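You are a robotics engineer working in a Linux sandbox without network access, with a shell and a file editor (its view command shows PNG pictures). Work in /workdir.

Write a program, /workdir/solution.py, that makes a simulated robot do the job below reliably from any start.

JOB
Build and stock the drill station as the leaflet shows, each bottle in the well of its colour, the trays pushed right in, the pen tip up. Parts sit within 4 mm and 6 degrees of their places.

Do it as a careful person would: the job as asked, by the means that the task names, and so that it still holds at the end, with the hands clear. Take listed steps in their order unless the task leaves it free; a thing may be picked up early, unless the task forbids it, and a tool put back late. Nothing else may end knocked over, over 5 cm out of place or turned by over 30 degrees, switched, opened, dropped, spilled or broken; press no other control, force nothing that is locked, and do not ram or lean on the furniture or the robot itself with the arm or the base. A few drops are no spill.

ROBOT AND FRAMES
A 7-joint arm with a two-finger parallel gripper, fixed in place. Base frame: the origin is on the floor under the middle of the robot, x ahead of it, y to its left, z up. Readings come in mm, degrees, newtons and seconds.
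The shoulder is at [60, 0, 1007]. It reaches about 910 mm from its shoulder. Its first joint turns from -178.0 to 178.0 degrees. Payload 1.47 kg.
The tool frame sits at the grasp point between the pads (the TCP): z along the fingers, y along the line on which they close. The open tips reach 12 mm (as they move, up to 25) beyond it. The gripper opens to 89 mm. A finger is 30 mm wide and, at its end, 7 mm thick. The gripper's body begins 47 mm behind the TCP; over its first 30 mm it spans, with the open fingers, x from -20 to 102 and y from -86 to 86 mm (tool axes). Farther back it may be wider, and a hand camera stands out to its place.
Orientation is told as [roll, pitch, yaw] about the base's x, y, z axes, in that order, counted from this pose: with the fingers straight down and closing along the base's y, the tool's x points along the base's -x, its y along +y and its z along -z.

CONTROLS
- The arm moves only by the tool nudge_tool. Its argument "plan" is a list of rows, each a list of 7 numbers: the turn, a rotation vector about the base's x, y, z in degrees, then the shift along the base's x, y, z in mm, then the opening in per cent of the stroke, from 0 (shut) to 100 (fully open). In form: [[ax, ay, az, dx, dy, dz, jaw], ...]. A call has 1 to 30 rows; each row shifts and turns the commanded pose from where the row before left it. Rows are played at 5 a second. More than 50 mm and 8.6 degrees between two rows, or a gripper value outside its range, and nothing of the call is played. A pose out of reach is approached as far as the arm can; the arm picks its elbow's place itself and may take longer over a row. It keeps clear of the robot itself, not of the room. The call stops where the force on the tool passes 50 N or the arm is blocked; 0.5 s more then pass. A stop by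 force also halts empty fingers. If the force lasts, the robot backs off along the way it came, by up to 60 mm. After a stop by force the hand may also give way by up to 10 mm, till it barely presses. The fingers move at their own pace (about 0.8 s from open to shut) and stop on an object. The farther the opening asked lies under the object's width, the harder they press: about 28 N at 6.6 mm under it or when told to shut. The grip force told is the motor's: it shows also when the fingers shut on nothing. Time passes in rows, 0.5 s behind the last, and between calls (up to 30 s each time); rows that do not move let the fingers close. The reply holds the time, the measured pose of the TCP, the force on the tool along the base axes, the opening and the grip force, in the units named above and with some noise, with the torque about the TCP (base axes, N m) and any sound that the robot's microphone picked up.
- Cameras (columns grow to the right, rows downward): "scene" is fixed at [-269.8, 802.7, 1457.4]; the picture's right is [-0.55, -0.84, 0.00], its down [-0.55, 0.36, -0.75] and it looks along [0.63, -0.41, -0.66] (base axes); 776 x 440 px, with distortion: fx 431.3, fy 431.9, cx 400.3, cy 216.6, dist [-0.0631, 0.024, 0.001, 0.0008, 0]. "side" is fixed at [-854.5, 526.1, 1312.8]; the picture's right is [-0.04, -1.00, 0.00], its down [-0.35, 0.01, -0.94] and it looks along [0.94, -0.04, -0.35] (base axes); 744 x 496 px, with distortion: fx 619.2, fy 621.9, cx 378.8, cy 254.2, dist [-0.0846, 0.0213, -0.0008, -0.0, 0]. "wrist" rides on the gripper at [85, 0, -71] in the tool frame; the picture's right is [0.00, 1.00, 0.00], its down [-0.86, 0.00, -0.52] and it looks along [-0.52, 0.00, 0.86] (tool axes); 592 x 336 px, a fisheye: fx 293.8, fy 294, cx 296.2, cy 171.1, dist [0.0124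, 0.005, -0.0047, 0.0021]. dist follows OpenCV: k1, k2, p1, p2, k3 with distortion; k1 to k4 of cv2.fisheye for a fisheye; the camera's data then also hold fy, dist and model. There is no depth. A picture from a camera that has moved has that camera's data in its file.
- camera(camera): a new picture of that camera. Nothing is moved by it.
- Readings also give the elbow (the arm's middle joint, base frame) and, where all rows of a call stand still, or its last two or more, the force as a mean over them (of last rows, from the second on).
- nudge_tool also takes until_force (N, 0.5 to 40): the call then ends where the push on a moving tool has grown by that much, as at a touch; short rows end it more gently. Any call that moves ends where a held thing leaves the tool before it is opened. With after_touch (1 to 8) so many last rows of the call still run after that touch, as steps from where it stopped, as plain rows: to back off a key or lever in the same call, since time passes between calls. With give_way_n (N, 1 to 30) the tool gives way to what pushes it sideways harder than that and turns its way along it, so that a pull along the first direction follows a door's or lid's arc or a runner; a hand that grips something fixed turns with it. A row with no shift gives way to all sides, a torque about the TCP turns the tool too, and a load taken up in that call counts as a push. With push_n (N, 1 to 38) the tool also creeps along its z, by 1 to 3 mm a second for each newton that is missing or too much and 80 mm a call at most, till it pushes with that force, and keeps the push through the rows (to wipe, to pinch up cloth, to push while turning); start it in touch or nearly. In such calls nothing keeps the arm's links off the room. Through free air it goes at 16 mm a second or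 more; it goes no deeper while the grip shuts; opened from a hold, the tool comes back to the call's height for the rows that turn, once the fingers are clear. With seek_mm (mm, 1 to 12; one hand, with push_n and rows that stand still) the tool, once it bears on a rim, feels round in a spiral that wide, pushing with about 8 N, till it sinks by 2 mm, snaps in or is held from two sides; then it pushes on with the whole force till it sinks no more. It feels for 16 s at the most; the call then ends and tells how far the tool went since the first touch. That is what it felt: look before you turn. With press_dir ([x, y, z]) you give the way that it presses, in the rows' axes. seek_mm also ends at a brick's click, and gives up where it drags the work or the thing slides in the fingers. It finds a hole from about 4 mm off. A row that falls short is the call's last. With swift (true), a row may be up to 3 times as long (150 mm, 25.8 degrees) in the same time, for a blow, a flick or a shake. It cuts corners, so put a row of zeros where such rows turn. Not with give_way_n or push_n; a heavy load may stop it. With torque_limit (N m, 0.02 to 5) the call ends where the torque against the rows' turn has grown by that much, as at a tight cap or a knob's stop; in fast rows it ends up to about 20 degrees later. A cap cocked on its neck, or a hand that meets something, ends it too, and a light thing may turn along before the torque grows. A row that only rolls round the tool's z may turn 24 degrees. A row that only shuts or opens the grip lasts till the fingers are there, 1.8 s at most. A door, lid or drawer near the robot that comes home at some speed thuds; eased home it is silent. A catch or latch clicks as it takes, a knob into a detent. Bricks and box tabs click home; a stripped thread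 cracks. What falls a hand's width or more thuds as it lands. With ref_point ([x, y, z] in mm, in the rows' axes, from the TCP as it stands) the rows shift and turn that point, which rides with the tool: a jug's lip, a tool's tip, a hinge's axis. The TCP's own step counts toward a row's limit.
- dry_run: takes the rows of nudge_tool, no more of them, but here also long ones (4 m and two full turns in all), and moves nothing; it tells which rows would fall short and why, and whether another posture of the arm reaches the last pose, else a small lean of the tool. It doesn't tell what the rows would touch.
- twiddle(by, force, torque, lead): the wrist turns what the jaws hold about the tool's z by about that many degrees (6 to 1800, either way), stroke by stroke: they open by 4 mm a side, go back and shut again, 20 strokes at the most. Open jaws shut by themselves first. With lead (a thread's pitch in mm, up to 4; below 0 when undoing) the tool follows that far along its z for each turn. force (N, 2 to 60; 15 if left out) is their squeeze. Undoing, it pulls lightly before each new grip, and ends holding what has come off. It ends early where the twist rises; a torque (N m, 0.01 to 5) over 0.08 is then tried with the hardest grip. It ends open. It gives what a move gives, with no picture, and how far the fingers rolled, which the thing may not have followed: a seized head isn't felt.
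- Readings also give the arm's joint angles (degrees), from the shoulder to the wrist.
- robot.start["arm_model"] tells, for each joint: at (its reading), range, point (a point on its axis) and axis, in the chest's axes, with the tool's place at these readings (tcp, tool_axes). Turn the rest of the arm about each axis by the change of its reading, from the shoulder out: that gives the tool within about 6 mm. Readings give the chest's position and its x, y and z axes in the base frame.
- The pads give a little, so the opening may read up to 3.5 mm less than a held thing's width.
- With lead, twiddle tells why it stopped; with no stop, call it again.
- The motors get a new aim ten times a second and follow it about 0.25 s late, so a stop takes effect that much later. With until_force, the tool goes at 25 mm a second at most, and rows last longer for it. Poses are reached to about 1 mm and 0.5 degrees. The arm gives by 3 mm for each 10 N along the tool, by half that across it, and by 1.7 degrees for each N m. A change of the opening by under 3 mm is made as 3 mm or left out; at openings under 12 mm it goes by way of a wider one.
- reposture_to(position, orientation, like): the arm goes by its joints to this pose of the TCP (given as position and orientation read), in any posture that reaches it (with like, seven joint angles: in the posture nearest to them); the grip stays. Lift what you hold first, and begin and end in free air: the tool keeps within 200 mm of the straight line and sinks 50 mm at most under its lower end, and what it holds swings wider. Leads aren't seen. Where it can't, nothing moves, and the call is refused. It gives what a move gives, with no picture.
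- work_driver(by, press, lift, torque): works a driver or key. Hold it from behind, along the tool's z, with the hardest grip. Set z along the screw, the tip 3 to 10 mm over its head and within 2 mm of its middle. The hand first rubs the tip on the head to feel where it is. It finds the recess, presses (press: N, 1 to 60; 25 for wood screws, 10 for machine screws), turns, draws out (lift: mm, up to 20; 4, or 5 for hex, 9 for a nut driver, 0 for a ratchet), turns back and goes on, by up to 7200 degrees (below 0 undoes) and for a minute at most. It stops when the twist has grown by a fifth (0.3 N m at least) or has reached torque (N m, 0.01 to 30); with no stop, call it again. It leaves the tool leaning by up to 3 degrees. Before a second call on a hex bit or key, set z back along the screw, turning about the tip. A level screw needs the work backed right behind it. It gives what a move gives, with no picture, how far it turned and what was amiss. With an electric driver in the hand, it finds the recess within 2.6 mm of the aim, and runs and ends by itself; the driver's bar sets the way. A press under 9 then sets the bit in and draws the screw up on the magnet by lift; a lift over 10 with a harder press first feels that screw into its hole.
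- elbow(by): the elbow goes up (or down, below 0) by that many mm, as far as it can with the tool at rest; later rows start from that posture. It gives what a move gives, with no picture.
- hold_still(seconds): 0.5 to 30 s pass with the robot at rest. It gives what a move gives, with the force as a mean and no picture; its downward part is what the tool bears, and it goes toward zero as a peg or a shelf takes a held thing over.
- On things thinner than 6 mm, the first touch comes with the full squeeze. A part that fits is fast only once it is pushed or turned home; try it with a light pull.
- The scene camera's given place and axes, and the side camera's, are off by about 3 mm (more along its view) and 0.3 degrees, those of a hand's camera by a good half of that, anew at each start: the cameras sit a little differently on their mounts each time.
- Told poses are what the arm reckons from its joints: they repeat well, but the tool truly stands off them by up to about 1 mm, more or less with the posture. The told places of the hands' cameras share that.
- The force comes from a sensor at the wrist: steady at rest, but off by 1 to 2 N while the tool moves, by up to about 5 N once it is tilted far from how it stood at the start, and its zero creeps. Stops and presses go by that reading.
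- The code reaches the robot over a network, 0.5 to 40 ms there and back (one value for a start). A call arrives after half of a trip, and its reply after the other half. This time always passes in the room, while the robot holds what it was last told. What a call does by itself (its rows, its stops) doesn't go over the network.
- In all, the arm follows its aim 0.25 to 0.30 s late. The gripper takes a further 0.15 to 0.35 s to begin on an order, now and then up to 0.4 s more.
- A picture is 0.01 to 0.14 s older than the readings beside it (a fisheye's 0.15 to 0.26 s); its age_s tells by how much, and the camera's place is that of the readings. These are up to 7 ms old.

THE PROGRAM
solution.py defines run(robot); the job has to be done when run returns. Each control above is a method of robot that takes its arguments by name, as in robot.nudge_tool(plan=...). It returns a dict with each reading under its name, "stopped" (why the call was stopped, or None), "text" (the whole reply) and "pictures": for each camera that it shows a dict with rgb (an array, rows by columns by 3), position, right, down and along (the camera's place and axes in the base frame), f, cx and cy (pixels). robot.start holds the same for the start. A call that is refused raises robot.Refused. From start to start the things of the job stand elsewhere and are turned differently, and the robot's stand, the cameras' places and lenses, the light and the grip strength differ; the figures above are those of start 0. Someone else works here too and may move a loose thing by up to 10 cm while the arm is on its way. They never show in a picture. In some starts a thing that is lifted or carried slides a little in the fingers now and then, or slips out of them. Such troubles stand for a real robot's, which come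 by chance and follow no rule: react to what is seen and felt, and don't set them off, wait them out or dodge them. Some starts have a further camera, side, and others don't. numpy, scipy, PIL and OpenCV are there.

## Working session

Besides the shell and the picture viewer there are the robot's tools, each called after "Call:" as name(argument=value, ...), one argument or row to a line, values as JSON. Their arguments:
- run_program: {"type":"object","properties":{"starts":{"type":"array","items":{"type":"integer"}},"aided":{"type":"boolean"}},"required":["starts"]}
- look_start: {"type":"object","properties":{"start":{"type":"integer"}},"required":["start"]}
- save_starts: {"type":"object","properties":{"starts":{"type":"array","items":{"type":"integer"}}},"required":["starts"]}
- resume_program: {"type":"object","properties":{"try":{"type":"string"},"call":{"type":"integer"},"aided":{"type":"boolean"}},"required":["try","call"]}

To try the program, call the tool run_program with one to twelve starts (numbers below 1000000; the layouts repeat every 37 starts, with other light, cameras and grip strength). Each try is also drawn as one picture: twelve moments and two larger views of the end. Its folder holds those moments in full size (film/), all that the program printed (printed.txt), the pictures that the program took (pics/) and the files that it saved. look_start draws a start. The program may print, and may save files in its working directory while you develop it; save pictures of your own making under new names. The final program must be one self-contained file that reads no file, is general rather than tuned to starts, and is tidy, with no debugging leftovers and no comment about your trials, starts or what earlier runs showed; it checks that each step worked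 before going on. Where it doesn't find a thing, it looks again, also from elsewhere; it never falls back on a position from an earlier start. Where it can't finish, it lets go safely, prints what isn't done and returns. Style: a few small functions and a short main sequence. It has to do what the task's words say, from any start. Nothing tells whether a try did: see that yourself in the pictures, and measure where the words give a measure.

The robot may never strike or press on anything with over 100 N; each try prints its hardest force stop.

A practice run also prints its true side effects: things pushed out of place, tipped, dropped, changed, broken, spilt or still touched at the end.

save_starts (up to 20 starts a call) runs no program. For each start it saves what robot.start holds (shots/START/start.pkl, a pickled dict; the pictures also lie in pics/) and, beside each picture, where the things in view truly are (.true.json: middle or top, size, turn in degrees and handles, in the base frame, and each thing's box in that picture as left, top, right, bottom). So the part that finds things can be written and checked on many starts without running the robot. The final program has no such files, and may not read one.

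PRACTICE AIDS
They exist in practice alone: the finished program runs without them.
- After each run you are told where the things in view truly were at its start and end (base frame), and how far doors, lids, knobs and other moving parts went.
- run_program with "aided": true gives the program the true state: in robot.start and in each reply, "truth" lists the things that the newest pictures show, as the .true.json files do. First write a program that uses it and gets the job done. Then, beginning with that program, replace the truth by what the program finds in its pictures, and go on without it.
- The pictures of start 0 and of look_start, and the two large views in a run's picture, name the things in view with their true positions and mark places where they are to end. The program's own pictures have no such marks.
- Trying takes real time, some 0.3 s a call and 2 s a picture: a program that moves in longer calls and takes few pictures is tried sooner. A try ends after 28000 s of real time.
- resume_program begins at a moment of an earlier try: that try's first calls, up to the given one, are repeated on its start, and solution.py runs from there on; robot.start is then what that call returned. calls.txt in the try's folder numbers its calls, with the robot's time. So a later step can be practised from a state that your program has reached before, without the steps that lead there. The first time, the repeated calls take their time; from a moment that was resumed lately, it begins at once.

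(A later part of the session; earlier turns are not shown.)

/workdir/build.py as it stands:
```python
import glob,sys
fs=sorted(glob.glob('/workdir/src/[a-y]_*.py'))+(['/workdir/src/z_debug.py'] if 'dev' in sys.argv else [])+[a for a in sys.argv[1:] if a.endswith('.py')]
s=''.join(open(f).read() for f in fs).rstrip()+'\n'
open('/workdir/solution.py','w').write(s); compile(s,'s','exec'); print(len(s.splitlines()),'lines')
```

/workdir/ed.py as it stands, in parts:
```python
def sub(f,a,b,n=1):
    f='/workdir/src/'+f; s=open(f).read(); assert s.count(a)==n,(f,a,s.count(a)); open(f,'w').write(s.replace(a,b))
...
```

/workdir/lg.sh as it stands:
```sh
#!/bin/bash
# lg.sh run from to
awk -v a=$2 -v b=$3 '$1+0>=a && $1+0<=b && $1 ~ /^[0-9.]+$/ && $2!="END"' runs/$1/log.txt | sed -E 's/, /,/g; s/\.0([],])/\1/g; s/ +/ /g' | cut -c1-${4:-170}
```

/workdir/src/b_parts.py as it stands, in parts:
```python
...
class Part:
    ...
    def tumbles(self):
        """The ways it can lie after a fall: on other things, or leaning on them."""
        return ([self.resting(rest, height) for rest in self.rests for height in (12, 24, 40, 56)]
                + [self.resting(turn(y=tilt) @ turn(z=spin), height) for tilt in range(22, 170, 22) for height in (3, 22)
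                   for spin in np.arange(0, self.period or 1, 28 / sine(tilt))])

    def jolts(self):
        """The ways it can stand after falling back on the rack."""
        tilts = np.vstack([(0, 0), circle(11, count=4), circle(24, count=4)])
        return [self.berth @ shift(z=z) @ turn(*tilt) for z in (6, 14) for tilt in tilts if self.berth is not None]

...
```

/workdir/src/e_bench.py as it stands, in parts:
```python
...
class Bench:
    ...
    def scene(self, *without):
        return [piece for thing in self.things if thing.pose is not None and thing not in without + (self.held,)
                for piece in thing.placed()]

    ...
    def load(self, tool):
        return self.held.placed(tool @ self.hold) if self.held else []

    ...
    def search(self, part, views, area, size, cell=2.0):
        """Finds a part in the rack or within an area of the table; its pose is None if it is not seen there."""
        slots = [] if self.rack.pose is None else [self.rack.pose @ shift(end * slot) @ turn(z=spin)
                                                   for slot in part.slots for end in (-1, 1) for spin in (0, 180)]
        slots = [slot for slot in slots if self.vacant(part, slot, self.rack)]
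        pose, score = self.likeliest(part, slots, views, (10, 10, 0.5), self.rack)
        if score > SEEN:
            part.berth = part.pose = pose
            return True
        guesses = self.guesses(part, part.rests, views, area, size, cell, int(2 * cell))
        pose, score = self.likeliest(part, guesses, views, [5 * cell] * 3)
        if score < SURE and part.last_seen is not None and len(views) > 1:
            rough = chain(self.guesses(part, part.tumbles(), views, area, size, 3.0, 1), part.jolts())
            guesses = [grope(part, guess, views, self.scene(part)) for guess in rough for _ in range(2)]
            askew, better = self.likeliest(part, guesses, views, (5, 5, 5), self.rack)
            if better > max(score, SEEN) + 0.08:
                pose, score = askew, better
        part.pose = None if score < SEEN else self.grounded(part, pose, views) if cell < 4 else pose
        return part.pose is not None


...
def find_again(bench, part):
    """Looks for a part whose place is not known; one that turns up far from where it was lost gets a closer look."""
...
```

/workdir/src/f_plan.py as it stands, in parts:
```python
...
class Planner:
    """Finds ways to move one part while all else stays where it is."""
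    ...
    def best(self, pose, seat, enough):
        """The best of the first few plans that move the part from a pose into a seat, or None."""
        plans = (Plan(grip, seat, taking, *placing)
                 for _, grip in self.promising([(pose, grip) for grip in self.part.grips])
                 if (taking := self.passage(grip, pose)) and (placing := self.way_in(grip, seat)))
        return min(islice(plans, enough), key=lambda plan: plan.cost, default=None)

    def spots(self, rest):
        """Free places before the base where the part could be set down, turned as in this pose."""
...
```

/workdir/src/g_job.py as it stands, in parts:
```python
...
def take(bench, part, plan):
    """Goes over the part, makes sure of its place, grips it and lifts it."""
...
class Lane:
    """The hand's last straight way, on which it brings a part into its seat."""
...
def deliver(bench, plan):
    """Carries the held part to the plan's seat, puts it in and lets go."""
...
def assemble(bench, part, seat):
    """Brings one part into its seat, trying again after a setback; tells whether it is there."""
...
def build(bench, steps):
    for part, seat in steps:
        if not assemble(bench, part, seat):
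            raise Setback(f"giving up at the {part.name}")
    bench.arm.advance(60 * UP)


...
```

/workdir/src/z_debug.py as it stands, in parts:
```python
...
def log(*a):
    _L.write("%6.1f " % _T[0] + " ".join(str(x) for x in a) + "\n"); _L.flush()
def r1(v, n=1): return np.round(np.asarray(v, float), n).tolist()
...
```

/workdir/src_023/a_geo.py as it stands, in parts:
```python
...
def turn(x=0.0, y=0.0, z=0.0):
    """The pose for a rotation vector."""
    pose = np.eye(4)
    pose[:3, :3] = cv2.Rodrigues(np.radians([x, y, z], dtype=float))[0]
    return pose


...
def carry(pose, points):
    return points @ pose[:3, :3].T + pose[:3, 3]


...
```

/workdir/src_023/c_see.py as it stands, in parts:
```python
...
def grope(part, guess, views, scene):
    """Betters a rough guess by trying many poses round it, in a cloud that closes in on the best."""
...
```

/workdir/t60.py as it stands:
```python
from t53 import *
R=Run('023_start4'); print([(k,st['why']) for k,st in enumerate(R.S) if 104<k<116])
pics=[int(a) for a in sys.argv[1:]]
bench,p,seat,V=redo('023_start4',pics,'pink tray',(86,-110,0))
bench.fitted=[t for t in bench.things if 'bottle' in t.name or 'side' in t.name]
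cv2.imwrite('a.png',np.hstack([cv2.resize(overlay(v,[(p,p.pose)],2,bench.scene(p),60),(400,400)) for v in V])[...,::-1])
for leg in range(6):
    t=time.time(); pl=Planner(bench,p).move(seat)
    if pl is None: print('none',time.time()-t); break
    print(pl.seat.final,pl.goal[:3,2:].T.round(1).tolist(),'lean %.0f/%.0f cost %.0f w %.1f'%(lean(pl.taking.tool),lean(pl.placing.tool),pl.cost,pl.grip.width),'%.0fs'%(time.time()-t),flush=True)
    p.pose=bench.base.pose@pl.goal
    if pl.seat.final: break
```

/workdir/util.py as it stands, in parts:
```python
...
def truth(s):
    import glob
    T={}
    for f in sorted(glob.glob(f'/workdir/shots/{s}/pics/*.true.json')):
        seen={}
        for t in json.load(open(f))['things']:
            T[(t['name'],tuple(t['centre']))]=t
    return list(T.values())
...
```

View /workdir/a.png

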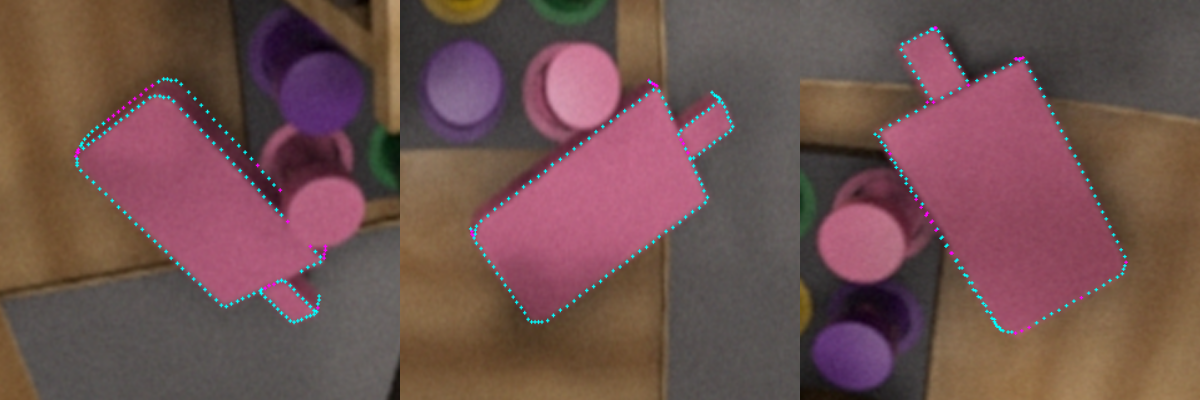

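```bash
cd /workdir; python - <<'E'
from ed import *
sub('e_bench.py','''            rough = chain(self.guesses(part, part.tumbles(), views, area, size, 3.0, 1), part.jolts())
            guesses = [grope(part, guess, views, self.scene(part)) for guess in rough for _ in range(2)]
''','''            rough = chain(self.guesses(part, part.tumbles(), views, area, size, 3.0, 1), part.jolts() * 2)
            guesses = [grope(part, guess, views, self.scene(part)) for guess in rough]
''')
E
sed -i 's/(86,-110,0)/(150,-100,0)/' t60.py; python t60.py 112 113 114
```

```text
[(105, 'look'), (106, 'look'), (107, 'take'), (108, 'take'), (109, 'look'), (110, 'look'), (111, 'look'), (112, 'look'), (113, 'look'), (114, 'look'), (115, 'look')]
023_start4 pink tray True ((array([174.3, -80.8,  -4.8]), np.float64(179.6)), np.float64(0.91)) 81s
False [[-1.0, 0.0, 0.0], [65.5, -108.0, -22.0]] lean 45/45 cost 22 w 56.0 6s
True [[0.0, 0.0, 1.0], [0.0, 41.0, 31.0]] lean 50/40 cost 24 w 13.8 7s
```

```bash
cd /workdir; cat resume.py; cat r.py | head -30
```

```text
"""resume.py RUN PIC [body.py]: writes r.py which restores the bench as at that picture; prints the call number."""
import sys,pickle,base64,re,zlib
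from util import load
d,pic=sys.argv[1],int(sys.argv[2]); S=pickle.load(open(f'runs/{d}/states.pkl','rb')); pic%=len(S); st=dict(S[pic])
calls=[l.split() for l in open(f'runs/{d}/calls.txt')]; n=[int(c[0]) for c in calls if c[-1]=='camera'][pic]
s0=pickle.load(open(f'runs/{d}/start.pkl','rb')) if __import__('os').path.exists(f'runs/{d}/start.pkl') else load(int(d.split('start')[1])%37)
for name,g,P,sc in st['fits']:
    if sc>.42 and name!=st['held']: st['poses'][name]=P
st.update(fits=None,cam=None,model={k:s0[k] for k in('arm_model','chest position')})
body=open(sys.argv[3]).read() if len(sys.argv)>3 else 'def body(bench, steps):\n    build(bench, [s for s in steps if s[0] not in bench.fitted])\n'
open('r.py','w').write(f'''
import base64, zlib
{body}
def _run(robot):
    st = pickle.loads(zlib.decompress(base64.b64decode({base64.b64encode(zlib.compress(pickle.dumps(st)))!r})))
    robot.start.update(st["model"])
    bench, steps = Bench(robot), leaflet_steps()
    bench.things += [p for p, _ in steps] + [bench.rack, leaflet_part()]
    for t in bench.things:
        t.pose = st["poses"].get(t.name)
        if t.name == st["held"]: bench.held, bench.hold, bench.arm.jaw = t, st["hold"], 0
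    if not bench.held: bench.arm.jaw = bench.arm.opening
    bench.mount, bench.balance = st["mount"], st["balance"]
    bench.fitted = [p for p, seat in steps if p.pose is not None and p is not bench.held and norm((p.pose - bench.base.pose @ seat.pose)[:3, 3]) < 8]
    body(bench, steps)
''')
print('resume at call',n,'held',st['held'],st['why'])

import base64, zlib
def body(bench, steps):
    arm = bench.arm; part = steps[5][0]; I = lambda q: [int(x) for x in q]
    plan = plan_move(bench, part, steps[5][1]); take(bench, part, plan)
    print(I(arm.joints), I(plan.end))
    for least in (0, .5, 1):
        r = bench.route(plan.end, least); print(least, [I(q) for q in r], [loc(arm.forward(q)[0]) for q in r])
    q0 = arm.joints.copy()
    r = bench.route(plan.end, 0)
    tests = [("same", q0), ("J7", q0 + [0,0,0,0,0,0,10]), ("J2", q0 + [0,-5,0,0,0,0,0]), ("J4", q0 + [0,0,0,-10,0,0,0])] + [("share%g" % s, q0 + s * (r[0] - q0)) for s in (.25, .5, .75, 1)]
    for name, q in tests:
        try: arm.swing(q); print(name, "ok", I(arm.joints)); arm.swing(q0); print(" back")
        except Barred as e: print(name, e)
    arm.glide(shift(z=80) @ arm.aim)
    try: bench.travel(plan.placing.hover, plan.end); print("travelled")
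    except Barred as e: print(e)

def _run(robot):
    st = pickle.loads(zlib.decompress(base64.b64decode(b'eJyNmHs8FOsfx2ldku4qqZQcqaOS0F3zTEpblG5yS7GYtZu1y1q3k9xDtRXHKkIJnVISipTOjlOUUElJl6PEtsht10G5lN/MrDqXXy/N88fOM5/v55l9P9/nmefZZ0MU4oVT5IhyULCAr8DjcFgC/jS2j4dngL6jC4eL6Hv4sHhMGpdLCxDwxzpyERcO25vH9XHhCeIEfEXCKeArs11lljiBhdwhwXp5Z0GUYKdggYW8hYKFQqSAochXdOUFeCJ4o1H0lYLD0bI4hS9vIrC0tDQfwgrxYSHHEzgfXh8y5ctuSqPkBriOIktyCjqBwNZZd51zISBgL/rDWUH7a4o8xKD8ygzV11P/QK29O0Nr3MWyOOwNV64Jpp9Jxe5vXL5vtdIKvOBb6CSnilE6XvKOwHIjFgkQYBh8ZY4nwmay3QRUeCPRkM5X9OD4sHkChgJDGe8qQ+XfHZ2EoU+Fxoz5PNQJpLlZrau5k9E1DK5GaegelFEgzIu+1Q+elsLqjPOTQdMts/tDmO96+SjmhbtrgX7ELpUxpj1AdYVaQlroHtD9KOfY+dK1aIlo6Okg5ts/Q2/PssEuQA7dmcaisV2Q75BSsJvx2DAY/z0MjMnfG4SxLDYP6LsEgZ2mUbKnKjAQlqvAErtysOtISbhzsW7uSl4V2qL069hjbR0gCDnTU3eGi8pVWQ053ZsGKz9UWpO+wxz1sE8LT3HlAq0M6eIPWCclvxg9r/daVaw6faA0DWs3ftmi1Sa8KnBptH3Z1fKVaPHFSH2/zcbkxk/Rk+ONeAuIue1M8/5eMv4mdjqMFPa2NINNmi1946aKQKHxacrDzn6heuK+Px1aDsA1dTdxHc0tO0v4PsZPTx9V1gPdtGa9uVMRCL+rz+6euFMeHCz+SJPscBdWD10fwodXtO2iTvPDKJIzjoXQ6Cxk5Am2bUBOx9NGDDZePv2hoVkMjk7oKu1b3iB8sfSTx+bl4bDj3qO4jqalKhO+FMNyG+e5rZDlL5nyglch8Me54yIHJkmg0fGH+ppO3xde2N5JkF4SX3vjtZgkqQKX5uI+IubWitz9befE6LPzUsvtZ8Xok42t8XQTibDLti/1hXwkHPRBhOvAjVlG+BovKdyJPNcM5fllU0bLe8EzzZNFEQbdQqMTwa2aOveEsapiAnN8RMyuzGrSmBwOfURMJqs/LzzwPaiJitG8WtCE0t/NeuPW0Skso2wSG4QHw0KQgeugVqmX8N2qeJCSFF0P1UWd/xmSOsPmytI1sFM1FKNO8aiiSYXala0E5tbd/ZKtFiQxVVgInaflzXQdeY7ypbnzigvEQFQ8r41+RAw+5HI+L1n8SVgarbtqmnIEvExxPK6jdzc3Ej5zyelEVzUpdNIpNS14gAfvFhk27DT4DIVd231odvpTKA16QLC2O/6m+OAJSdYxXKYbgwTslZCf0rBxBVmHeOr4OJ9fsSFCRywVTn4Uf1fe/hDsy3bBdXShISB8dZnGWeaWbRCgzLVr2s2F8ydkftS71AvprHur56VbCmn7vCVgdxYOret/TDaxziwfRIuHb04jsTZ3qxxeNtgINoS93tjyuRlI9fLnePd3CPN09b5Mq/CBiyTPcB1V7JlN+Lry6w+O0n8PeYYZhdHiIuCOwSC4QCqFGh/f1ijvqIHGDbUQrNO2Zb+nkp4Enky2+49ZE7Q1HHIURcDJJuHyjt5msN/S8dnn7Bah6fPqAHEKAtsdPI7rqG/FAsJ31PT6jX1iMeRAX2/wLDscviLd9eXgRwlk9zx/8omn96CHwe0E65gYoxm6piRZVQMQFovj92Pay135eh5XRWCCgUKp8/5mYOfuYFCT0yKsWXaz3X+eLzyY8LEE01GnM6WEb2JVrfYV5RZom/612HjlaDgoUWGt3ispFFZY2qnnVARJ38teL5WZyQxfKtnM8hAa68eskNzyawpjReCGvUKWibQZ7Po0WdPfsUPop6zpVBTNgjf0fr6M6ShP35zwnTSsnJdULoLCriZnM4+Ewn/SGoMaUqRQrpKBvdmWGujRsw8E68TAw5tEZmRXLOcfLaxTY83+CuSJgatXj8f+SjHgxtzun1EkFRo6blxYLIqEPye04jqafcuR8JV2x6W+GdcEJWW5Fu5yZ8MaXv6a8Re6IaY780T2omrojaqIwMw8m/502SPSqwDiquXM4fFYI68CzTqXC0pqW9CPg+pxhm8bgJ2XqWal4c/A74uxSp+2L1yJGtAxHeVMdynEfVFeGzPsL68AYUk2jZFVIXC43Xu7jdorweYCs/zT++YDR9uJ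T3HYYMboOUZk36xxHC6N7YaQ4d1ZXQxmxRSBxIM6lU5VnWDR40uhb01M0cBTjf3lS/1hVkTroulVnSh442F4/EQROO9SUrZjXSi6QNyReaQ0GC4+Wp2xanQoKl1Z/nNSuw0Yv2/O2nyMt+djSv6xrWR5h98uEryF9c4H4jRqQVuKl8a92nagSunpTNliDTQDc89KsoPhxq6SCWW17WgAXb0d9ykqTTQeS5kPjLIj4Y7GAPja700fnvguQ1f4Pkw/WbMb1cjyU/qC8Z7cleYHWZLkHevGRRA2GdzcSe2R2j5FYBoisBZi6Z1WkHxXoGIElitXqan1hsBXdaydfsfSe2/n0rOzMJ+9lbZVRO924C+Kna6r7w87HztNf2C/HRue4Lww49XooFnSAxzXpfTUqFdkcVWJ5YAE7Qnv3k4woRYIbfvU7r9sB+k5VvbnOleA27oaGUcdeXDQwusZ9162oxUKuRoQ5jP/o7P1QPdW0Lf5d4cb3sHwk9jV78LPUcGkSQ8ylXvMUPX0ugGcVrEoYdZSc7K0xBZGgpaebpkZnjEEhVFKbG5iZyaPv87V90/5A93SYIcc1giAPzCteOLocqHZwHFCnzqDYov5UMMlLz1nRfrCDUXF+DqA3n6hE+z4cAiqeP72YILkijBbP00rNJLs1PX04XqySPHOcduUdKShGSxkIqVgtgj8hhbOU8tqE2alttw084+ArVr34DqadM+W8AlWaSENNxuhlKVdJnaH6HDLWIk3204KZc01Hn0tMB/SVZNtZBY6FwcStpHNLrHpkqDtn3nkVcaWFnD/7AXdhQmNoCK2vHBvV6uwDtGxZAQz4J5dZ3Ad3eufSPgO3TL2CFvSCEVoO81ctekQnMjMef9nqwRST2aq5sy8CsWpdhC0pWMkGrVkFzJlP5q/lidn5POB6m2eW5t6C4i9xAkOe90I1r7+6W3TgTZhurFOx/OroXAtB8F1dLAmgvDNv/LK5pSJCDpe4FC1q8IdrjetfOHFlUJy0uf05qYs6FhbG0GKQn1ObttJklKwo/OIlFHKhbPmeonR+OsXnhY+xn4GRpn0r3GQCO+G1KlNXREN/xqbhOtgJeUx4esLW9H1wrYZai67xz81nwlTEwSzq3S7hYE2qsmmcg+E1qNkx4P+kk8xnHJylD58igvNAz/Q0pk8b+xK8WMECPgKPJo7IsDP+q4Iizg+qtC4Ho5/346i8QR7BQuosPWGX95Rs6dQi40k6bVj1npRQZ+nrALvNV+LV6mgvufOCYcFvVTYKg+79tylFlvb440OIHxFYlvCH4U/rRipJ9io8HAFIdS9csPq3pB/qN/3jv7qpaf+0GtT/NULj+RF8GM0k837SglbDn/H11R+qyBkwluNiEIttu1LxMppKuy1nPhrRRbe8lKmFm/eUomVh1SYa0VUZGGLr/3jZhONqDDPi2hAKmx+TfbdsB97OMy6SyhYJxVo/kzvr338P3YqkPyjE2jnkP6m5guzqSAmp+tA3pfSf/cR9ZUoHSu8dZ+K1lRLMweaPKigYwoxT/7dGo2YrHhbPp1NRcN5t/cH9b2WhUMZ3BytkmQq6BT6ll1fZUtFi2csb2idtV4WHgbBfMn1Pr2ftanoaiK6mAiD4RsqapSpZ7DbkPatAdZHJW8WdmgjenlYVhA+hefiKfhPdljDqbdSk2UH+/3M4bAcaf7Itwx9wwC2cTh8/38wvqrgG+4wzw8pffjjXRiINw9b5ryZPCaHTdChNxNlE+NbBT7hL2vh46P/PzvQER0=')))
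    robot.start.update(st["model"])
    bench, steps = Bench(robot), leaflet_steps()
    bench.things += [p for p, _ in steps] + [bench.rack, leaflet_part()]
    for t in bench.things:
        t.pose = st["poses"].get(t.name)
        if t.name == st["held"]: bench.held, bench.hold, bench.arm.jaw = t, st["hold"], 0
    if not bench.held: bench.arm.jaw = bench.arm.opening
    bench.mount, bench.balance = st["mount"], st["balance"]
    bench.fitted = [p for p, seat in steps if p.pose is not None and p is not bench.held and norm((p.pose - bench.base.pose @ seat.pose)[:3, 3]) < 8]
    body(bench, steps)
```

```bash
cd /workdir; cat > b1.py <<'E'
def body(bench, steps):
    part, seat = [s for s in steps if s[0].name == "pink tray"][0]
    part.last_seen = carry(bench.base.pose, np.array([86, -110, 0.]))
    blue = [s[0] for s in steps if s[0].name == "blue tray"][0]; blue.pose = None
    def stop(self): raise RuntimeError("reached the lane")
    Lane.slide_in = stop
    assemble(bench, part, seat)
E
python resume.py 023_start4 109 b1.py && python build.py dev r.py
```

```text
resume at call 719 held None look
1788 lines
```

Call:
resume_program(
  try="023_start4",
  call=719,
  aided=true,
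)

```text
start 4: the program ran to its end; ended at 1215 s after 96 calls; force stops 0; side effects: station tray pink is still touched; picture: runs/024_start4/film.png
truly, at the start (base frame, mm): station base middle [452.0, 363.0, 751.0], turned -47.0 degrees; railed tower side middle [642.0, 263.0, 806.0], turned -45.0 degrees; railed tower side middle [684.0, 221.0, 806.0], turned -45.0 degrees; tower back middle [732.0, 173.0, 801.0], turned -45.0 degrees; tower roof middle [564.0, 150.0, 756.0], turned -45.0 degrees; blue tower tray middle [329.0, 549.0, 752.0], turned -42.0 degrees; pink tower tray middle [142.0, 499.0, 752.0], turned 136.0 degrees; yellow tower tray middle [300.0, 669.0, 752.0], turned -135.0 degrees; teal tower tray middle [217.0, 386.0, 752.0], turned 68.0 degrees; red drill bottle middle [125.0, 679.0, 754.0], turned -125.0 degrees; orange drill bottle middle [625.0, -35.0, 771.0], turned -74.0 degrees; yellow drill bottle middle [207.0, 715.0, 771.0], turned -33.0 degrees; green drill bottle middle [608.0, 64.0, 771.0], turned -45.0 degrees; teal drill bottle middle [85.0, 541.0, 771.0], turned -109.0 degrees; blue drill bottle middle [735.0, 6.0, 754.0], turned -132.0 degrees; purple drill bottle middle [674.0, 128.0, 771.0], turned -148.0 degrees
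truly, at the end (base frame, mm): station base middle [452.0, 363.0, 751.0], turned -47.0 degrees; railed tower side middle [425.0, 379.0, 814.0], turned -47.0 degrees; railed tower side middle [466.0, 335.0, 814.0], turned 132.0 degrees; tower back middle [486.0, 394.0, 802.0], turned 133.0 degrees; tower roof middle [454.0, 365.0, 873.0], turned -47.0 degrees; blue tower tray middle [295.0, 361.0, 746.0], turned 173.0 degrees; pink tower tray middle [361.0, 279.0, 898.0], turned -47.0 degrees; yellow tower tray middle [300.0, 669.0, 752.0], turned -135.0 degrees; teal tower tray middle [207.0, 389.0, 752.0], turned 67.0 degrees; red drill bottle middle [372.0, 453.0, 771.0], turned -162.0 degrees; orange drill bottle middle [402.0, 421.0, 771.0], turned -90.0 degrees; yellow drill bottle middle [505.0, 308.0, 771.0], turned -76.0 degrees; green drill bottle middle [536.0, 275.0, 771.0], turned -91.0 degrees; teal drill bottle middle [163.0, 593.0, 771.0], turned -107.0 degrees; blue drill bottle middle [368.0, 390.0, 771.0], turned 31.0 degrees; purple drill bottle middle [472.0, 278.0, 771.0], turned 180.0 degrees
the fingers met something at the pink tray
ution.py", line 1590, in assemble
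    deliver(bench, plan)
    ~~~~~~~^^^^^^^^^^^^^
  File "solution.py", line 1484, in deliver
    line_up(bench, plan)
    ~~~~~~~^^^^^^^^^^^^^
  File "solution.py", line 1398, in line_up
    if not track_base(bench, [view]) and plan.seat.final:
           ~~~~~~~~~~^^^^^^^^^^^^^^^
  File "solution.py", line 1100, in track_base
    thing.pose = pose @ inv(before) @ thing.pose
                 ~~~~~~~~~~~~~~~~~~~^~~~~~~~~~~~
ValueError: matmul: Input operand 1 does not have enough dimensions (has 0, gufunc core with signature (n?,k),(k,m?)->(n?,m?) requires 1)
```

```bash
cd /workdir; ./lg.sh 024_start4 1030 1300 150 | grep -vE "fit tried|fit take" | cut -c1-150 | awk '{ if ($2=="swing") {n++; if (n%3) next}; print}' | head -70
```

```text
1035.2 grip 89.0 -> 88.8 0.0 F [0.4,0.5,0.2]
1042.0 swing [120.6,-103.9,181.6] err [0.5,0,-0.5] [0.1,0.1,-0] F [0.8,0.6,0.6] w 88.8 J[25,-3,2,124,0,59,64] dJ 3 
1042.7 search pink tray 3 False
1078.8 search pink tray 5 False
1110.2 swing [-110.5,-135.6,280.3] err [-0.5,-0.2,0.2] [-0.2,-0.2,0.2] F [0.4,0.4,-0.2] w 88.8 J[56,-28,2,137,3,51,13] dJ 2 
1120.2 swing [350.9,-100.8,231.4] err [0.8,-0.5,0] [0.1,0.3,0.1] F [0.6,1,0.1] w 88.8 J[4,12,0,99,0,64,21] dJ 0 
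1121.7 search pink tray 9 ([-306.8,-195.1,-16],'yaw -177 tilt 0.0 score 0.71')
1141.0 swing [-227.1,-198.8,179.2] err [0.4,-0.5,-0.3] [-0,0,-0.1] F [0.7,0.5,0.7] w 88.8 J[78,-28,-1,164,9,10,27] dJ 2 
1146.5 search pink tray 3 ([-307.3,-194.5,-16],'yaw -177 tilt 0.0 score 0.86')
1146.5 PLAN pink tray lean 15/15 cost 10.4 w 13.8 [56,38,23,89,-7,68,-146] [43,-32,0,159,-0,38,0]
1151.6 grip 29.8 -> 29.7 0.1 F [0,0.5,0.4]
1159.0 glide [-313.5,-72.9,61.6] err [0.2,-0.3,0.2] [-0.1,-0.2,0.1] F [0.5,0.6,0.8] w 29.7 J-8,-144 
1160.3 glide [-313.6,-72.1,46.1] err [0.1,0.5,-0.1] [-0.1,-0.2,0.1] F [0.7,0.8,0.8] w 29.7 J-9,-144 5 
1161.8 glide [-313.6,-72.2,46.2] err [-0.4,0.3,-0] [-0.1,-0.2,0] F [0.5,0.4,0.8] w 29.7 J-9,-144 
1163.8 glide [-313.5,-72.6,20.2] err [-0.3,-0.2,-0.4] [-0.1,-0.2,0] F [0.9,0.5,0.9] w 29.7 J-10,-144 5 
1165.0 glide [-313.6,-72.6,18.7] err [-0.4,-0.2,4.1] [-0.1,-0.2,0] F [0.5,0.4,1.3] w 29.7 J-10,-144 3 STOP 4
1165.0 SETBACK the fingers met something at the pink tray
1166.2 grip 39.7 -> 39.5 0.1 F [0.4,0.6,1]
1169.7 glide [-313.5,-73,168.8] err [0.2,-0.4,0.8] [0,0,0] F [0.7,0.8,0.6] w 39.5 J-7,-144 
1172.6 swing [-344.5,-128.4,182.7] err [-0.3,0.1,0.6] [0,-0,0.2] F [0.3,0.8,0.1] w 39.5 J[79,13,4,104,-1,62,-39] dJ 4 
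1174.1 grip 89.0 -> 88.8 0.0 F [0.5,0.8,0.6]
1181.7 search pink tray 3 ([-307.1,-194.6,-16],'yaw -177 tilt 0.0 score 0.85')
1181.7 PLAN pink tray lean 15/15 cost 10.4 w 13.8 [56,38,23,89,-7,68,-146] [43,-32,0,159,-0,38,0]
1186.5 grip 29.8 -> 29.7 0.0 F [0.3,0.7,0.6]
1192.4 swing [-313.3,-72.6,61.2] err [-0.2,0.2,-0.2] [0.1,-0.3,-0.1] F [0.6,0.6,1] w 29.7 J[55,39,25,89,-9,68,-144] dJ 2 
1193.9 glide [-313.2,-72.7,61.1] err [0.1,-0.2,-0.3] [0.1,-0.3,-0.3] F [0.4,0.5,1.1] w 29.7 J-8,-144 
1195.3 glide [-313.4,-72.8,46.5] err [-0.1,-0.3,0.2] [-0.2,0.1,0.2] F [0.5,0.5,0.9] w 29.7 J-9,-145 5 
1196.8 glide [-313.4,-72.6,46.7] err [0.3,-0.2,0.4] [-0.2,0.1,0.3] F [0.5,0.6,0.8] w 29.7 J-9,-145 
1198.7 glide [-313.6,-72.6,19.8] err [0.1,-0.2,-0.9] [-0.2,0.1,0.3] F [0.6,0.7,0.8] w 29.7 J-10,-144 5 
1200.7 glide [-313.8,-72.4,15.1] err [-0.1,-0,0.4] [-0.1,0.2,0.3] F [0.5,0.3,2.4] w 29.7 J-10,-144 3 
1201.8 grip 0 -> 14.0 27.4 F [0.6,0.5,0.9]
1203.8 glide [-313.8,-72.7,34.3] err [-0.1,-0.3,-0.4] [-0.1,0.2,-0.2] F [0.8,0.7,0.4] w 14.0 J-9,-144 
1204.7 glide [-313.3,-72.5,62.5] err [0.4,-0.1,-0.2] [-0.1,0.2,-0.3] F [0.3,0.4,0.4] w 14.0 J-7,-145 
1208.0 swing [-197.8,-75.9,120.2] err [] [] F [0.6,0.7,-0.2] w 14.0 J[51,15,17,112,-5,58,-97] dJ 1 
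1211.3 swing [-82,-117.2,158.1] err [] [] F [0.5,0.4,0] w 14.0 J[44,-8,10,136,-2,48,-49] dJ 2 
1214.5 swing [-0,-186,159.9] err [-0,-0.1,0.5] [0,0.2,-0.1] F [0.4,0.6,-0.2] w 14.0 J[42,-32,1,159,1,38,-1] dJ 1 
1215.2 fit track_base base pic 19 score 0.94 d [-0,0.1,-0] [0,0,-0.1]
1215.2 Traceback (most recent call last):
1215.2 BASE [452,363.1,761.6]
```

```bash
cd /workdir; grep -n "misfit roof" runs/023_start22/log.txt; cat > b1.py <<'E'
def body(bench, steps):
    part, seat = [s for s in steps if s[0].name == "blue tray"][0]
    for rest in (part.rests[1], turn(y=180)):      # practice only: lay the tray gently on its end, then on its back
        planner = Planner(bench, part)
        plan = min(filter(None, (planner.best(part.pose, spot, 2) for spot in planner.spots(rest))), key=lambda plan: plan.cost)
        log("SETUP", r1(plan.goal[:3, 2:].T))
        take(bench, part, plan); deliver(bench, plan); find_again(bench, part)
    build(bench, [s for s in steps if s[0] not in bench.fitted])
E
```

```text
438: 666.1  fit misfit roof pic 74 score 0.94 d [0.4, 0.7, 0.5] [0.2, -0.0, 0.2]
```

```bash
cd /workdir; python resume.py 023_start22 74 b1.py && python build.py dev r.py
```

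```text
resume at call 482 held None confirm
1789 lines
```

Call:
resume_program(
  try="023_start22",
  call=482,
  aided=true,
)

```text
start 22: the program ran to its end; ended at 1223 s after 424 calls; force stops 0; side effects: none; picture: runs/025_start22/film.png
truly, at the start (base frame, mm): station base middle [437.0, 485.0, 751.0], turned -46.0 degrees; railed tower side middle [607.0, 369.0, 806.0], turned -45.0 degrees; railed tower side middle [649.0, 327.0, 806.0], turned -45.0 degrees; tower back middle [697.0, 279.0, 801.0], turned -45.0 degrees; tower roof middle [529.0, 256.0, 756.0], turned -45.0 degrees; blue tower tray middle [290.0, 675.0, 752.0], turned -38.0 degrees; pink tower tray middle [86.0, 584.0, 752.0], turned 145.0 degrees; yellow tower tray middle [220.0, 729.0, 752.0], turned -38.0 degrees; teal tower tray middle [184.0, 510.0, 752.0], turned -18.0 degrees; red drill bottle middle [60.0, 693.0, 771.0], turned 18.0 degrees; orange drill bottle middle [583.0, 76.0, 771.0], turned 134.0 degrees; yellow drill bottle middle [171.0, 795.0, 771.0], turned -38.0 degrees; green drill bottle middle [608.0, 167.0, 771.0], turned -47.0 degrees; teal drill bottle middle [42.0, 629.0, 771.0], turned -38.0 degrees; blue drill bottle middle [716.0, 137.0, 754.0], turned -142.0 degrees; purple drill bottle middle [639.0, 250.0, 771.0], turned -98.0 degrees
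truly, at the end (base frame, mm): station base middle [437.0, 485.0, 751.0], turned -46.0 degrees; railed tower side middle [410.0, 501.0, 806.0], turned -46.0 degrees; railed tower side middle [452.0, 458.0, 806.0], turned 134.0 degrees; tower back middle [470.0, 517.0, 801.0], turned 134.0 degrees; tower roof middle [432.0, 480.0, 866.0], turned -46.0 degrees; blue tower tray middle [424.0, 473.0, 779.0], turned -46.0 degrees; pink tower tray middle [423.0, 473.0, 800.0], turned -46.0 degrees; yellow tower tray middle [424.0, 474.0, 821.0], turned -46.0 degrees; teal tower tray middle [424.0, 473.0, 842.0], turned -46.0 degrees; red drill bottle middle [354.0, 573.0, 771.0], turned -102.0 degrees; orange drill bottle middle [386.0, 541.0, 771.0], turned 106.0 degrees; yellow drill bottle middle [491.0, 432.0, 771.0], turned -158.0 degrees; green drill bottle middle [523.0, 400.0, 771.0], turned -108.0 degrees; teal drill bottle middle [321.0, 543.0, 771.0], turned 21.0 degrees; blue drill bottle middle [353.0, 510.0, 771.0], turned -35.0 degrees; purple drill bottle middle [459.0, 401.0, 771.0], turned 25.0 degrees
```

```bash
cd /workdir; grep -E "SETUP|PLAN|SETBACK|ONWARD|TEXT|RAKE|MISFIT|INSERT| search" runs/025_start22/log.txt | sed -E 's/, /,/g; s/\.0([],])/\1/g; s/ +/ /g' | cut -c1-130 | head -50; awk '/INSERT slide_in/{f=1} f&&/MISFIT/{f=0; print ""} f' runs/025_start22/log.txt | sed -E 's/, /,/g; s/\.0([],])/\1/g; s/ +/ /g' | grep -v " fit " | cut -c1-120 | head -26; python - <<'E'
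import pickle
T=pickle.load(open('runs/025_start22/truth.pkl','rb')); print(len(T)); print(T[-1][:3])
E
```

```text
 669.7 SETUP [[-1,0,0],[35.5,-135,-22]]
 724.4 search blue tray 3 ([35.7,-136.1,-22],'yaw 75 tilt 90.0 score 0.67')
 724.4 SETUP [[0,0,-1],[-21.7,-105.1,-11]]
 778.5 search blue tray 3 ([-21.7,-105.5,-10.6],'yaw 60 tilt 178.6 score 0.80')
 778.5 PLAN blue tray PARK[36,-135,-22]up0.0 lean 44/45 cost 18.6 w 56.0 [32,10,7,137,77,39,-132] [27,16,3,118,47,68,49]
 863.8 search blue tray 3 ([37,-134.9,-22],'yaw 76 tilt 90.0 score 0.65')
 863.8 PLAN blue tray lean 58/32 cost 17.0 w 13.8 [77,28,-3,100,-44,92,-42] [48,-19,7,156,-20,11,30]
 916.2 INSERT slide_in True to go 9.4 took 10
 935.4 MISFIT blue tray 0.39 [0.2,42.5,10.2]
 935.4 PLAN pink tray lean 15/15 cost 12.8 w 13.8 [70,58,24,53,-13,85,-146] [55,-13,1,144,-5,35,16]
 984.4 INSERT slide_in True to go 9.5 took 11
1000.4 MISFIT pink tray 0.23 [-0.2,41.6,31]
1000.4 PLAN yellow tray lean 15/15 cost 5.8 w 13.8 [83,42,-2,83,-8,42,35] [55,-13,1,144,-5,34,16]
1043.4 INSERT slide_in True to go 10.5 took 11
1062.6 MISFIT yellow tray 0.34 [-0.2,42.1,51.9]
1062.6 PLAN teal tray lean 15/15 cost 6.8 w 13.8 [78,4,-1,143,-4,19,8] [55,-12,1,144,-5,34,16]
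1102.3 INSERT slide_in True to go 9.8 took 13
1118.2 MISFIT teal tray 0.3 [-0,42,72.9]
1118.2 PLAN pen lean 15/15 cost 4.0 w 13.4 [18,41,1,72,3,53,-14] [38,30,2,88,13,53,-57]
1166.9 INSERT lower_in True to go -1.2 took 13
1171.3 MISFIT pen 0.12 [98.1,44.2,-2.2]
1171.3 PLAN wax pot lean 0/0 cost 2.7 w 32.4 [12,15,0,119,0,46,14] [52,28,0,83,-0,70,8]
1216.5 INSERT lower_in True to go 0.2 took 7
1221.3 MISFIT wax pot 0.12 [0.1,-7.7,101.7]
 916.2 INSERT slide_in True to go 9.4 took 10
 917.4 grip 23.8 -> 24.1 0.0 F [-1.4,-1.2,0.9]
 919.1 glide [-0.9,-127.4,44.1] err [-0.4,0.2,-0.2] [0,0.1,0.1] F [-0.8,-1,0.5] w 24.1 J-48,60 
 920.5 grip 0 -> 0.0 22.4 F [-1.1,-1.1,0.6]
 922.8 glide [-0.5,-122.6,27.3] err [-0.5,1,0.4] [-0.3,0,-0] F [-1,-1.4,1] w 0.0 J-47,61 3 
 923.6 glide [-0.5,-122.6,27.4] err [-0.5,1,0.5] [-0.3,-0,-0.1] F [-1.4,-1.4,0.8] w 0.0 J-47,61 
 927.5 glide [0,-105.2,26.5] err [-0,-0.5,-0.4] [-0.2,0.5,0] F [-1.3,-1.2,0.5] w 0.0 J-50,62 4 
 928.2 glide [0.1,-105.2,26.6] err [0.1,-1.1,-0.3] [-0.1,0.5,-0.1] F [-1.4,-1.2,0.9] w 0.0 J-50,62 
 931.9 glide [0.2,-129.8,27.9] err [0.1,-0.7,1] [0.1,-0,0] F [-1.1,-1.1,0.8] w 0.0 J-46,59 
 933.9 glide [0.9,-190.4,150.6] err [0.9,-1.3,0.7] [0.1,-0,0] F [-1.3,-1.1,0.7] w 0.0 J-15,27 

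 984.4 INSERT slide_in True to go 9.5 took 11
 985.5 grip 23.8 -> 24.1 0.2 F [-1.1,-0.6,0.7]
 986.9 glide [-1.6,-123.4,61.5] err [-0.2,-0.6,-0.2] [0,-0,0.1] F [-0.5,-0.4,0.1] w 24.1 J-10,19 
 988.3 grip 0 -> 0.0 22.4 F [-0.7,-0.4,0.5]
 989.8 glide [-0.3,-118.5,54.8] err [-0.3,0.3,-0.1] [0.1,-0,-0.1] F [-1.1,-0.4,0.3] w 0.0 J-10,19 3 
 990.6 glide [-0.4,-118.8,54.5] err [-0.4,-0,-0.4] [0.1,-0,0] F [-0.9,-0.6,0.5] w 0.0 J-10,19 
 993.7 glide [-1,-100.3,54.9] err [-1,0,0] [0.1,-0,0] F [-0.9,-0.4,0.4] w 0.0 J-10,18 4 
 994.5 glide [-0.6,-99.4,54.8] err [-0.6,-0.1,-0.1] [0.1,-0,-0.1] F [-1.1,-0.6,0.4] w 0.0 J-10,18 
 997.4 glide [0.3,-124.6,55] err [0.2,-0.3,0.1] [-0.3,0.2,-0] F [-0.9,-0.2,0.5] w 0.0 J-9,18 
 998.9 glide [0.6,-185.7,153.8] err [0.5,-1.4,-0.1] [-0.3,0.2,-0] F [-0.8,-0.4,0] w 0.0 J-3,14 

1043.4 INSERT slide_in True to go 10.5 took 11
1044.3 grip 23.8 -> 24.1 0.0 F [-1.1,-0.5,0.4]
1046.1 glide [-1,-124.5,83.1] err [0.3,-0.7,-0] [0.1,-0,-0] F [-0.8,-0.2,0.6] w 24.1 J-7,17 
1047.4 grip 0 -> 0.0 22.3 F [-0.9,-0.1,0.3]Traceback (most recent call last):
  File "<stdin>", line 2, in <module>
FileNotFoundError: [Errno 2] No such file or directory: 'runs/025_start22/truth.pkl'
```

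```bash
cd /workdir; python build.py dev && rm -rf src_026 && cp -r src src_026; (python t8.py 11 18 > o1.txt 2>&1 & python t8.py 6 25 > o2.txt 2>&1; wait); cat o1.txt o2.txt | cut -c1-300
```

```text
1766 lines
11 46s red 0/0 c2 v17 | orange[PARK] 0/0 c1 v211 | orange 35/55 c13 v17 | yellow 30/30 c8 v212 | green 0/0 c0 v211 | teal 0/0 c1 v18 | blue 0/0 c4 v217 | purple 0/0 c1 v311 | left 10/10 c3 v17 | right 10/10 c7 v18 | back 20/20 c12 v111 | roof 0/0 c2 v18 | blueT 15/15 c10 v27 | pinkT[PARK] 0/0 c2H v1
18 14s red 0/0 c1 v17 | orange 0/0 c1 v218 | yellow 15/15 c5 v112 | green 0/0 c1 v112 | teal 0/0 c1 v18 | blue 0/0 c4 v217 | purple 0/0 c1 v29 | left 0/0 c1 v17 | right 0/0 c3 v18 | back 0/0 c1 v19 | roof 0/0 c2 v18 | blueT 15/15 c11H v28 | pinkT 15/15 c9 v110 | yellowT 15/15 c9 v110 | tealT 15/15 c
6 45s red 0/0 c1 v28 | orange[PARK] 0/0 c5 v212 | orange 45/45 c14 v26 | yellow 0/0 c1 v112 | green 0/0 c0 v211 | teal 0/0 c1 v18 | blue 0/0 c4 v218 | purple 0/0 c1 v312 | left 0/0 c1 v17 | right 0/0 c3 v18 | back 0/0 c1 v19 | roof 0/0 c1 v18 | blueT 15/15 c12H v27 | pinkT 15/15 c12Ff v38 | yellowT 
25 46s red 0/0 c0 v18 | orange 0/0 c1 v217 | yellow 15/15 c4 v112 | green 0/0 c1 v211 | teal 0/0 c0 v18 | blue[PARK] 15/0 c11 v317 | blue 45/45 c14F v27 | purple 0/0 c1 v311 | left 0/0 c1 v16 | right 10/10 c5 v18 | back 20/20 c6 v110 | roof 0/0 c2 v18 | blueT 15/15 c11 v29 | pinkT 15/15 c8 v19 | yel
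```

```bash
cd /workdir && ls && wc -l solution.py src/*.py && diff -rq src src_026; python -c "import ast;ast.parse(open('solution.py').read())"
```

```text
a.png
all_truth.txt
b1.py
build.py
cal0.npy
col1.py
dev.py
ed.py
leaflets.pkl
lg.sh
m1.py
m2.py
m3.py
meas.py
o1.txt
o2.txt
pen28.pkl
pen4.pkl
pics
r.py
reg.pkl
resume.py
runs
shots
skipb.py
solution.py
src
src_017
src_021
src_022
src_023
src_026
start0
t1.py
t10.py
t11.py
t12.py
t13.py
t14.py
t15.py
t16.py
t17.py
t18.py
t19.py
t2.py
t20.py
t21.py
t22.py
t23.py
t24.py
t25.py
t26.py
t27.py
t28.py
t29.py
t3.py
t30.py
t31.py
t32.py
t33.py
t34.py
t35.py
t36.py
t37.py
t38.py
t39.py
t4.py
t40.py
t41.py
t42.py
t43.py
t44.py
t45.py
t46.py
t47.py
t48.py
t49.py
t5.py
t50.py
t51.py
t52.py
t53.py
t54.py
t55.py
t56.py
t57.py
t58.py
t59.py
t6.py
t60.py
t7.py
t8.py
t9.py
util.py
v
x1.py
x2.py
x3.py
xlib.py
  1766 solution.py
   158 src/a_geo.py
   188 src/b_parts.py
   319 src/c_see.py
   167 src/d_arm.py
   291 src/e_bench.py
   202 src/f_plan.py
   320 src/g_job.py
   121 src/z_debug.py
  3532 total
```

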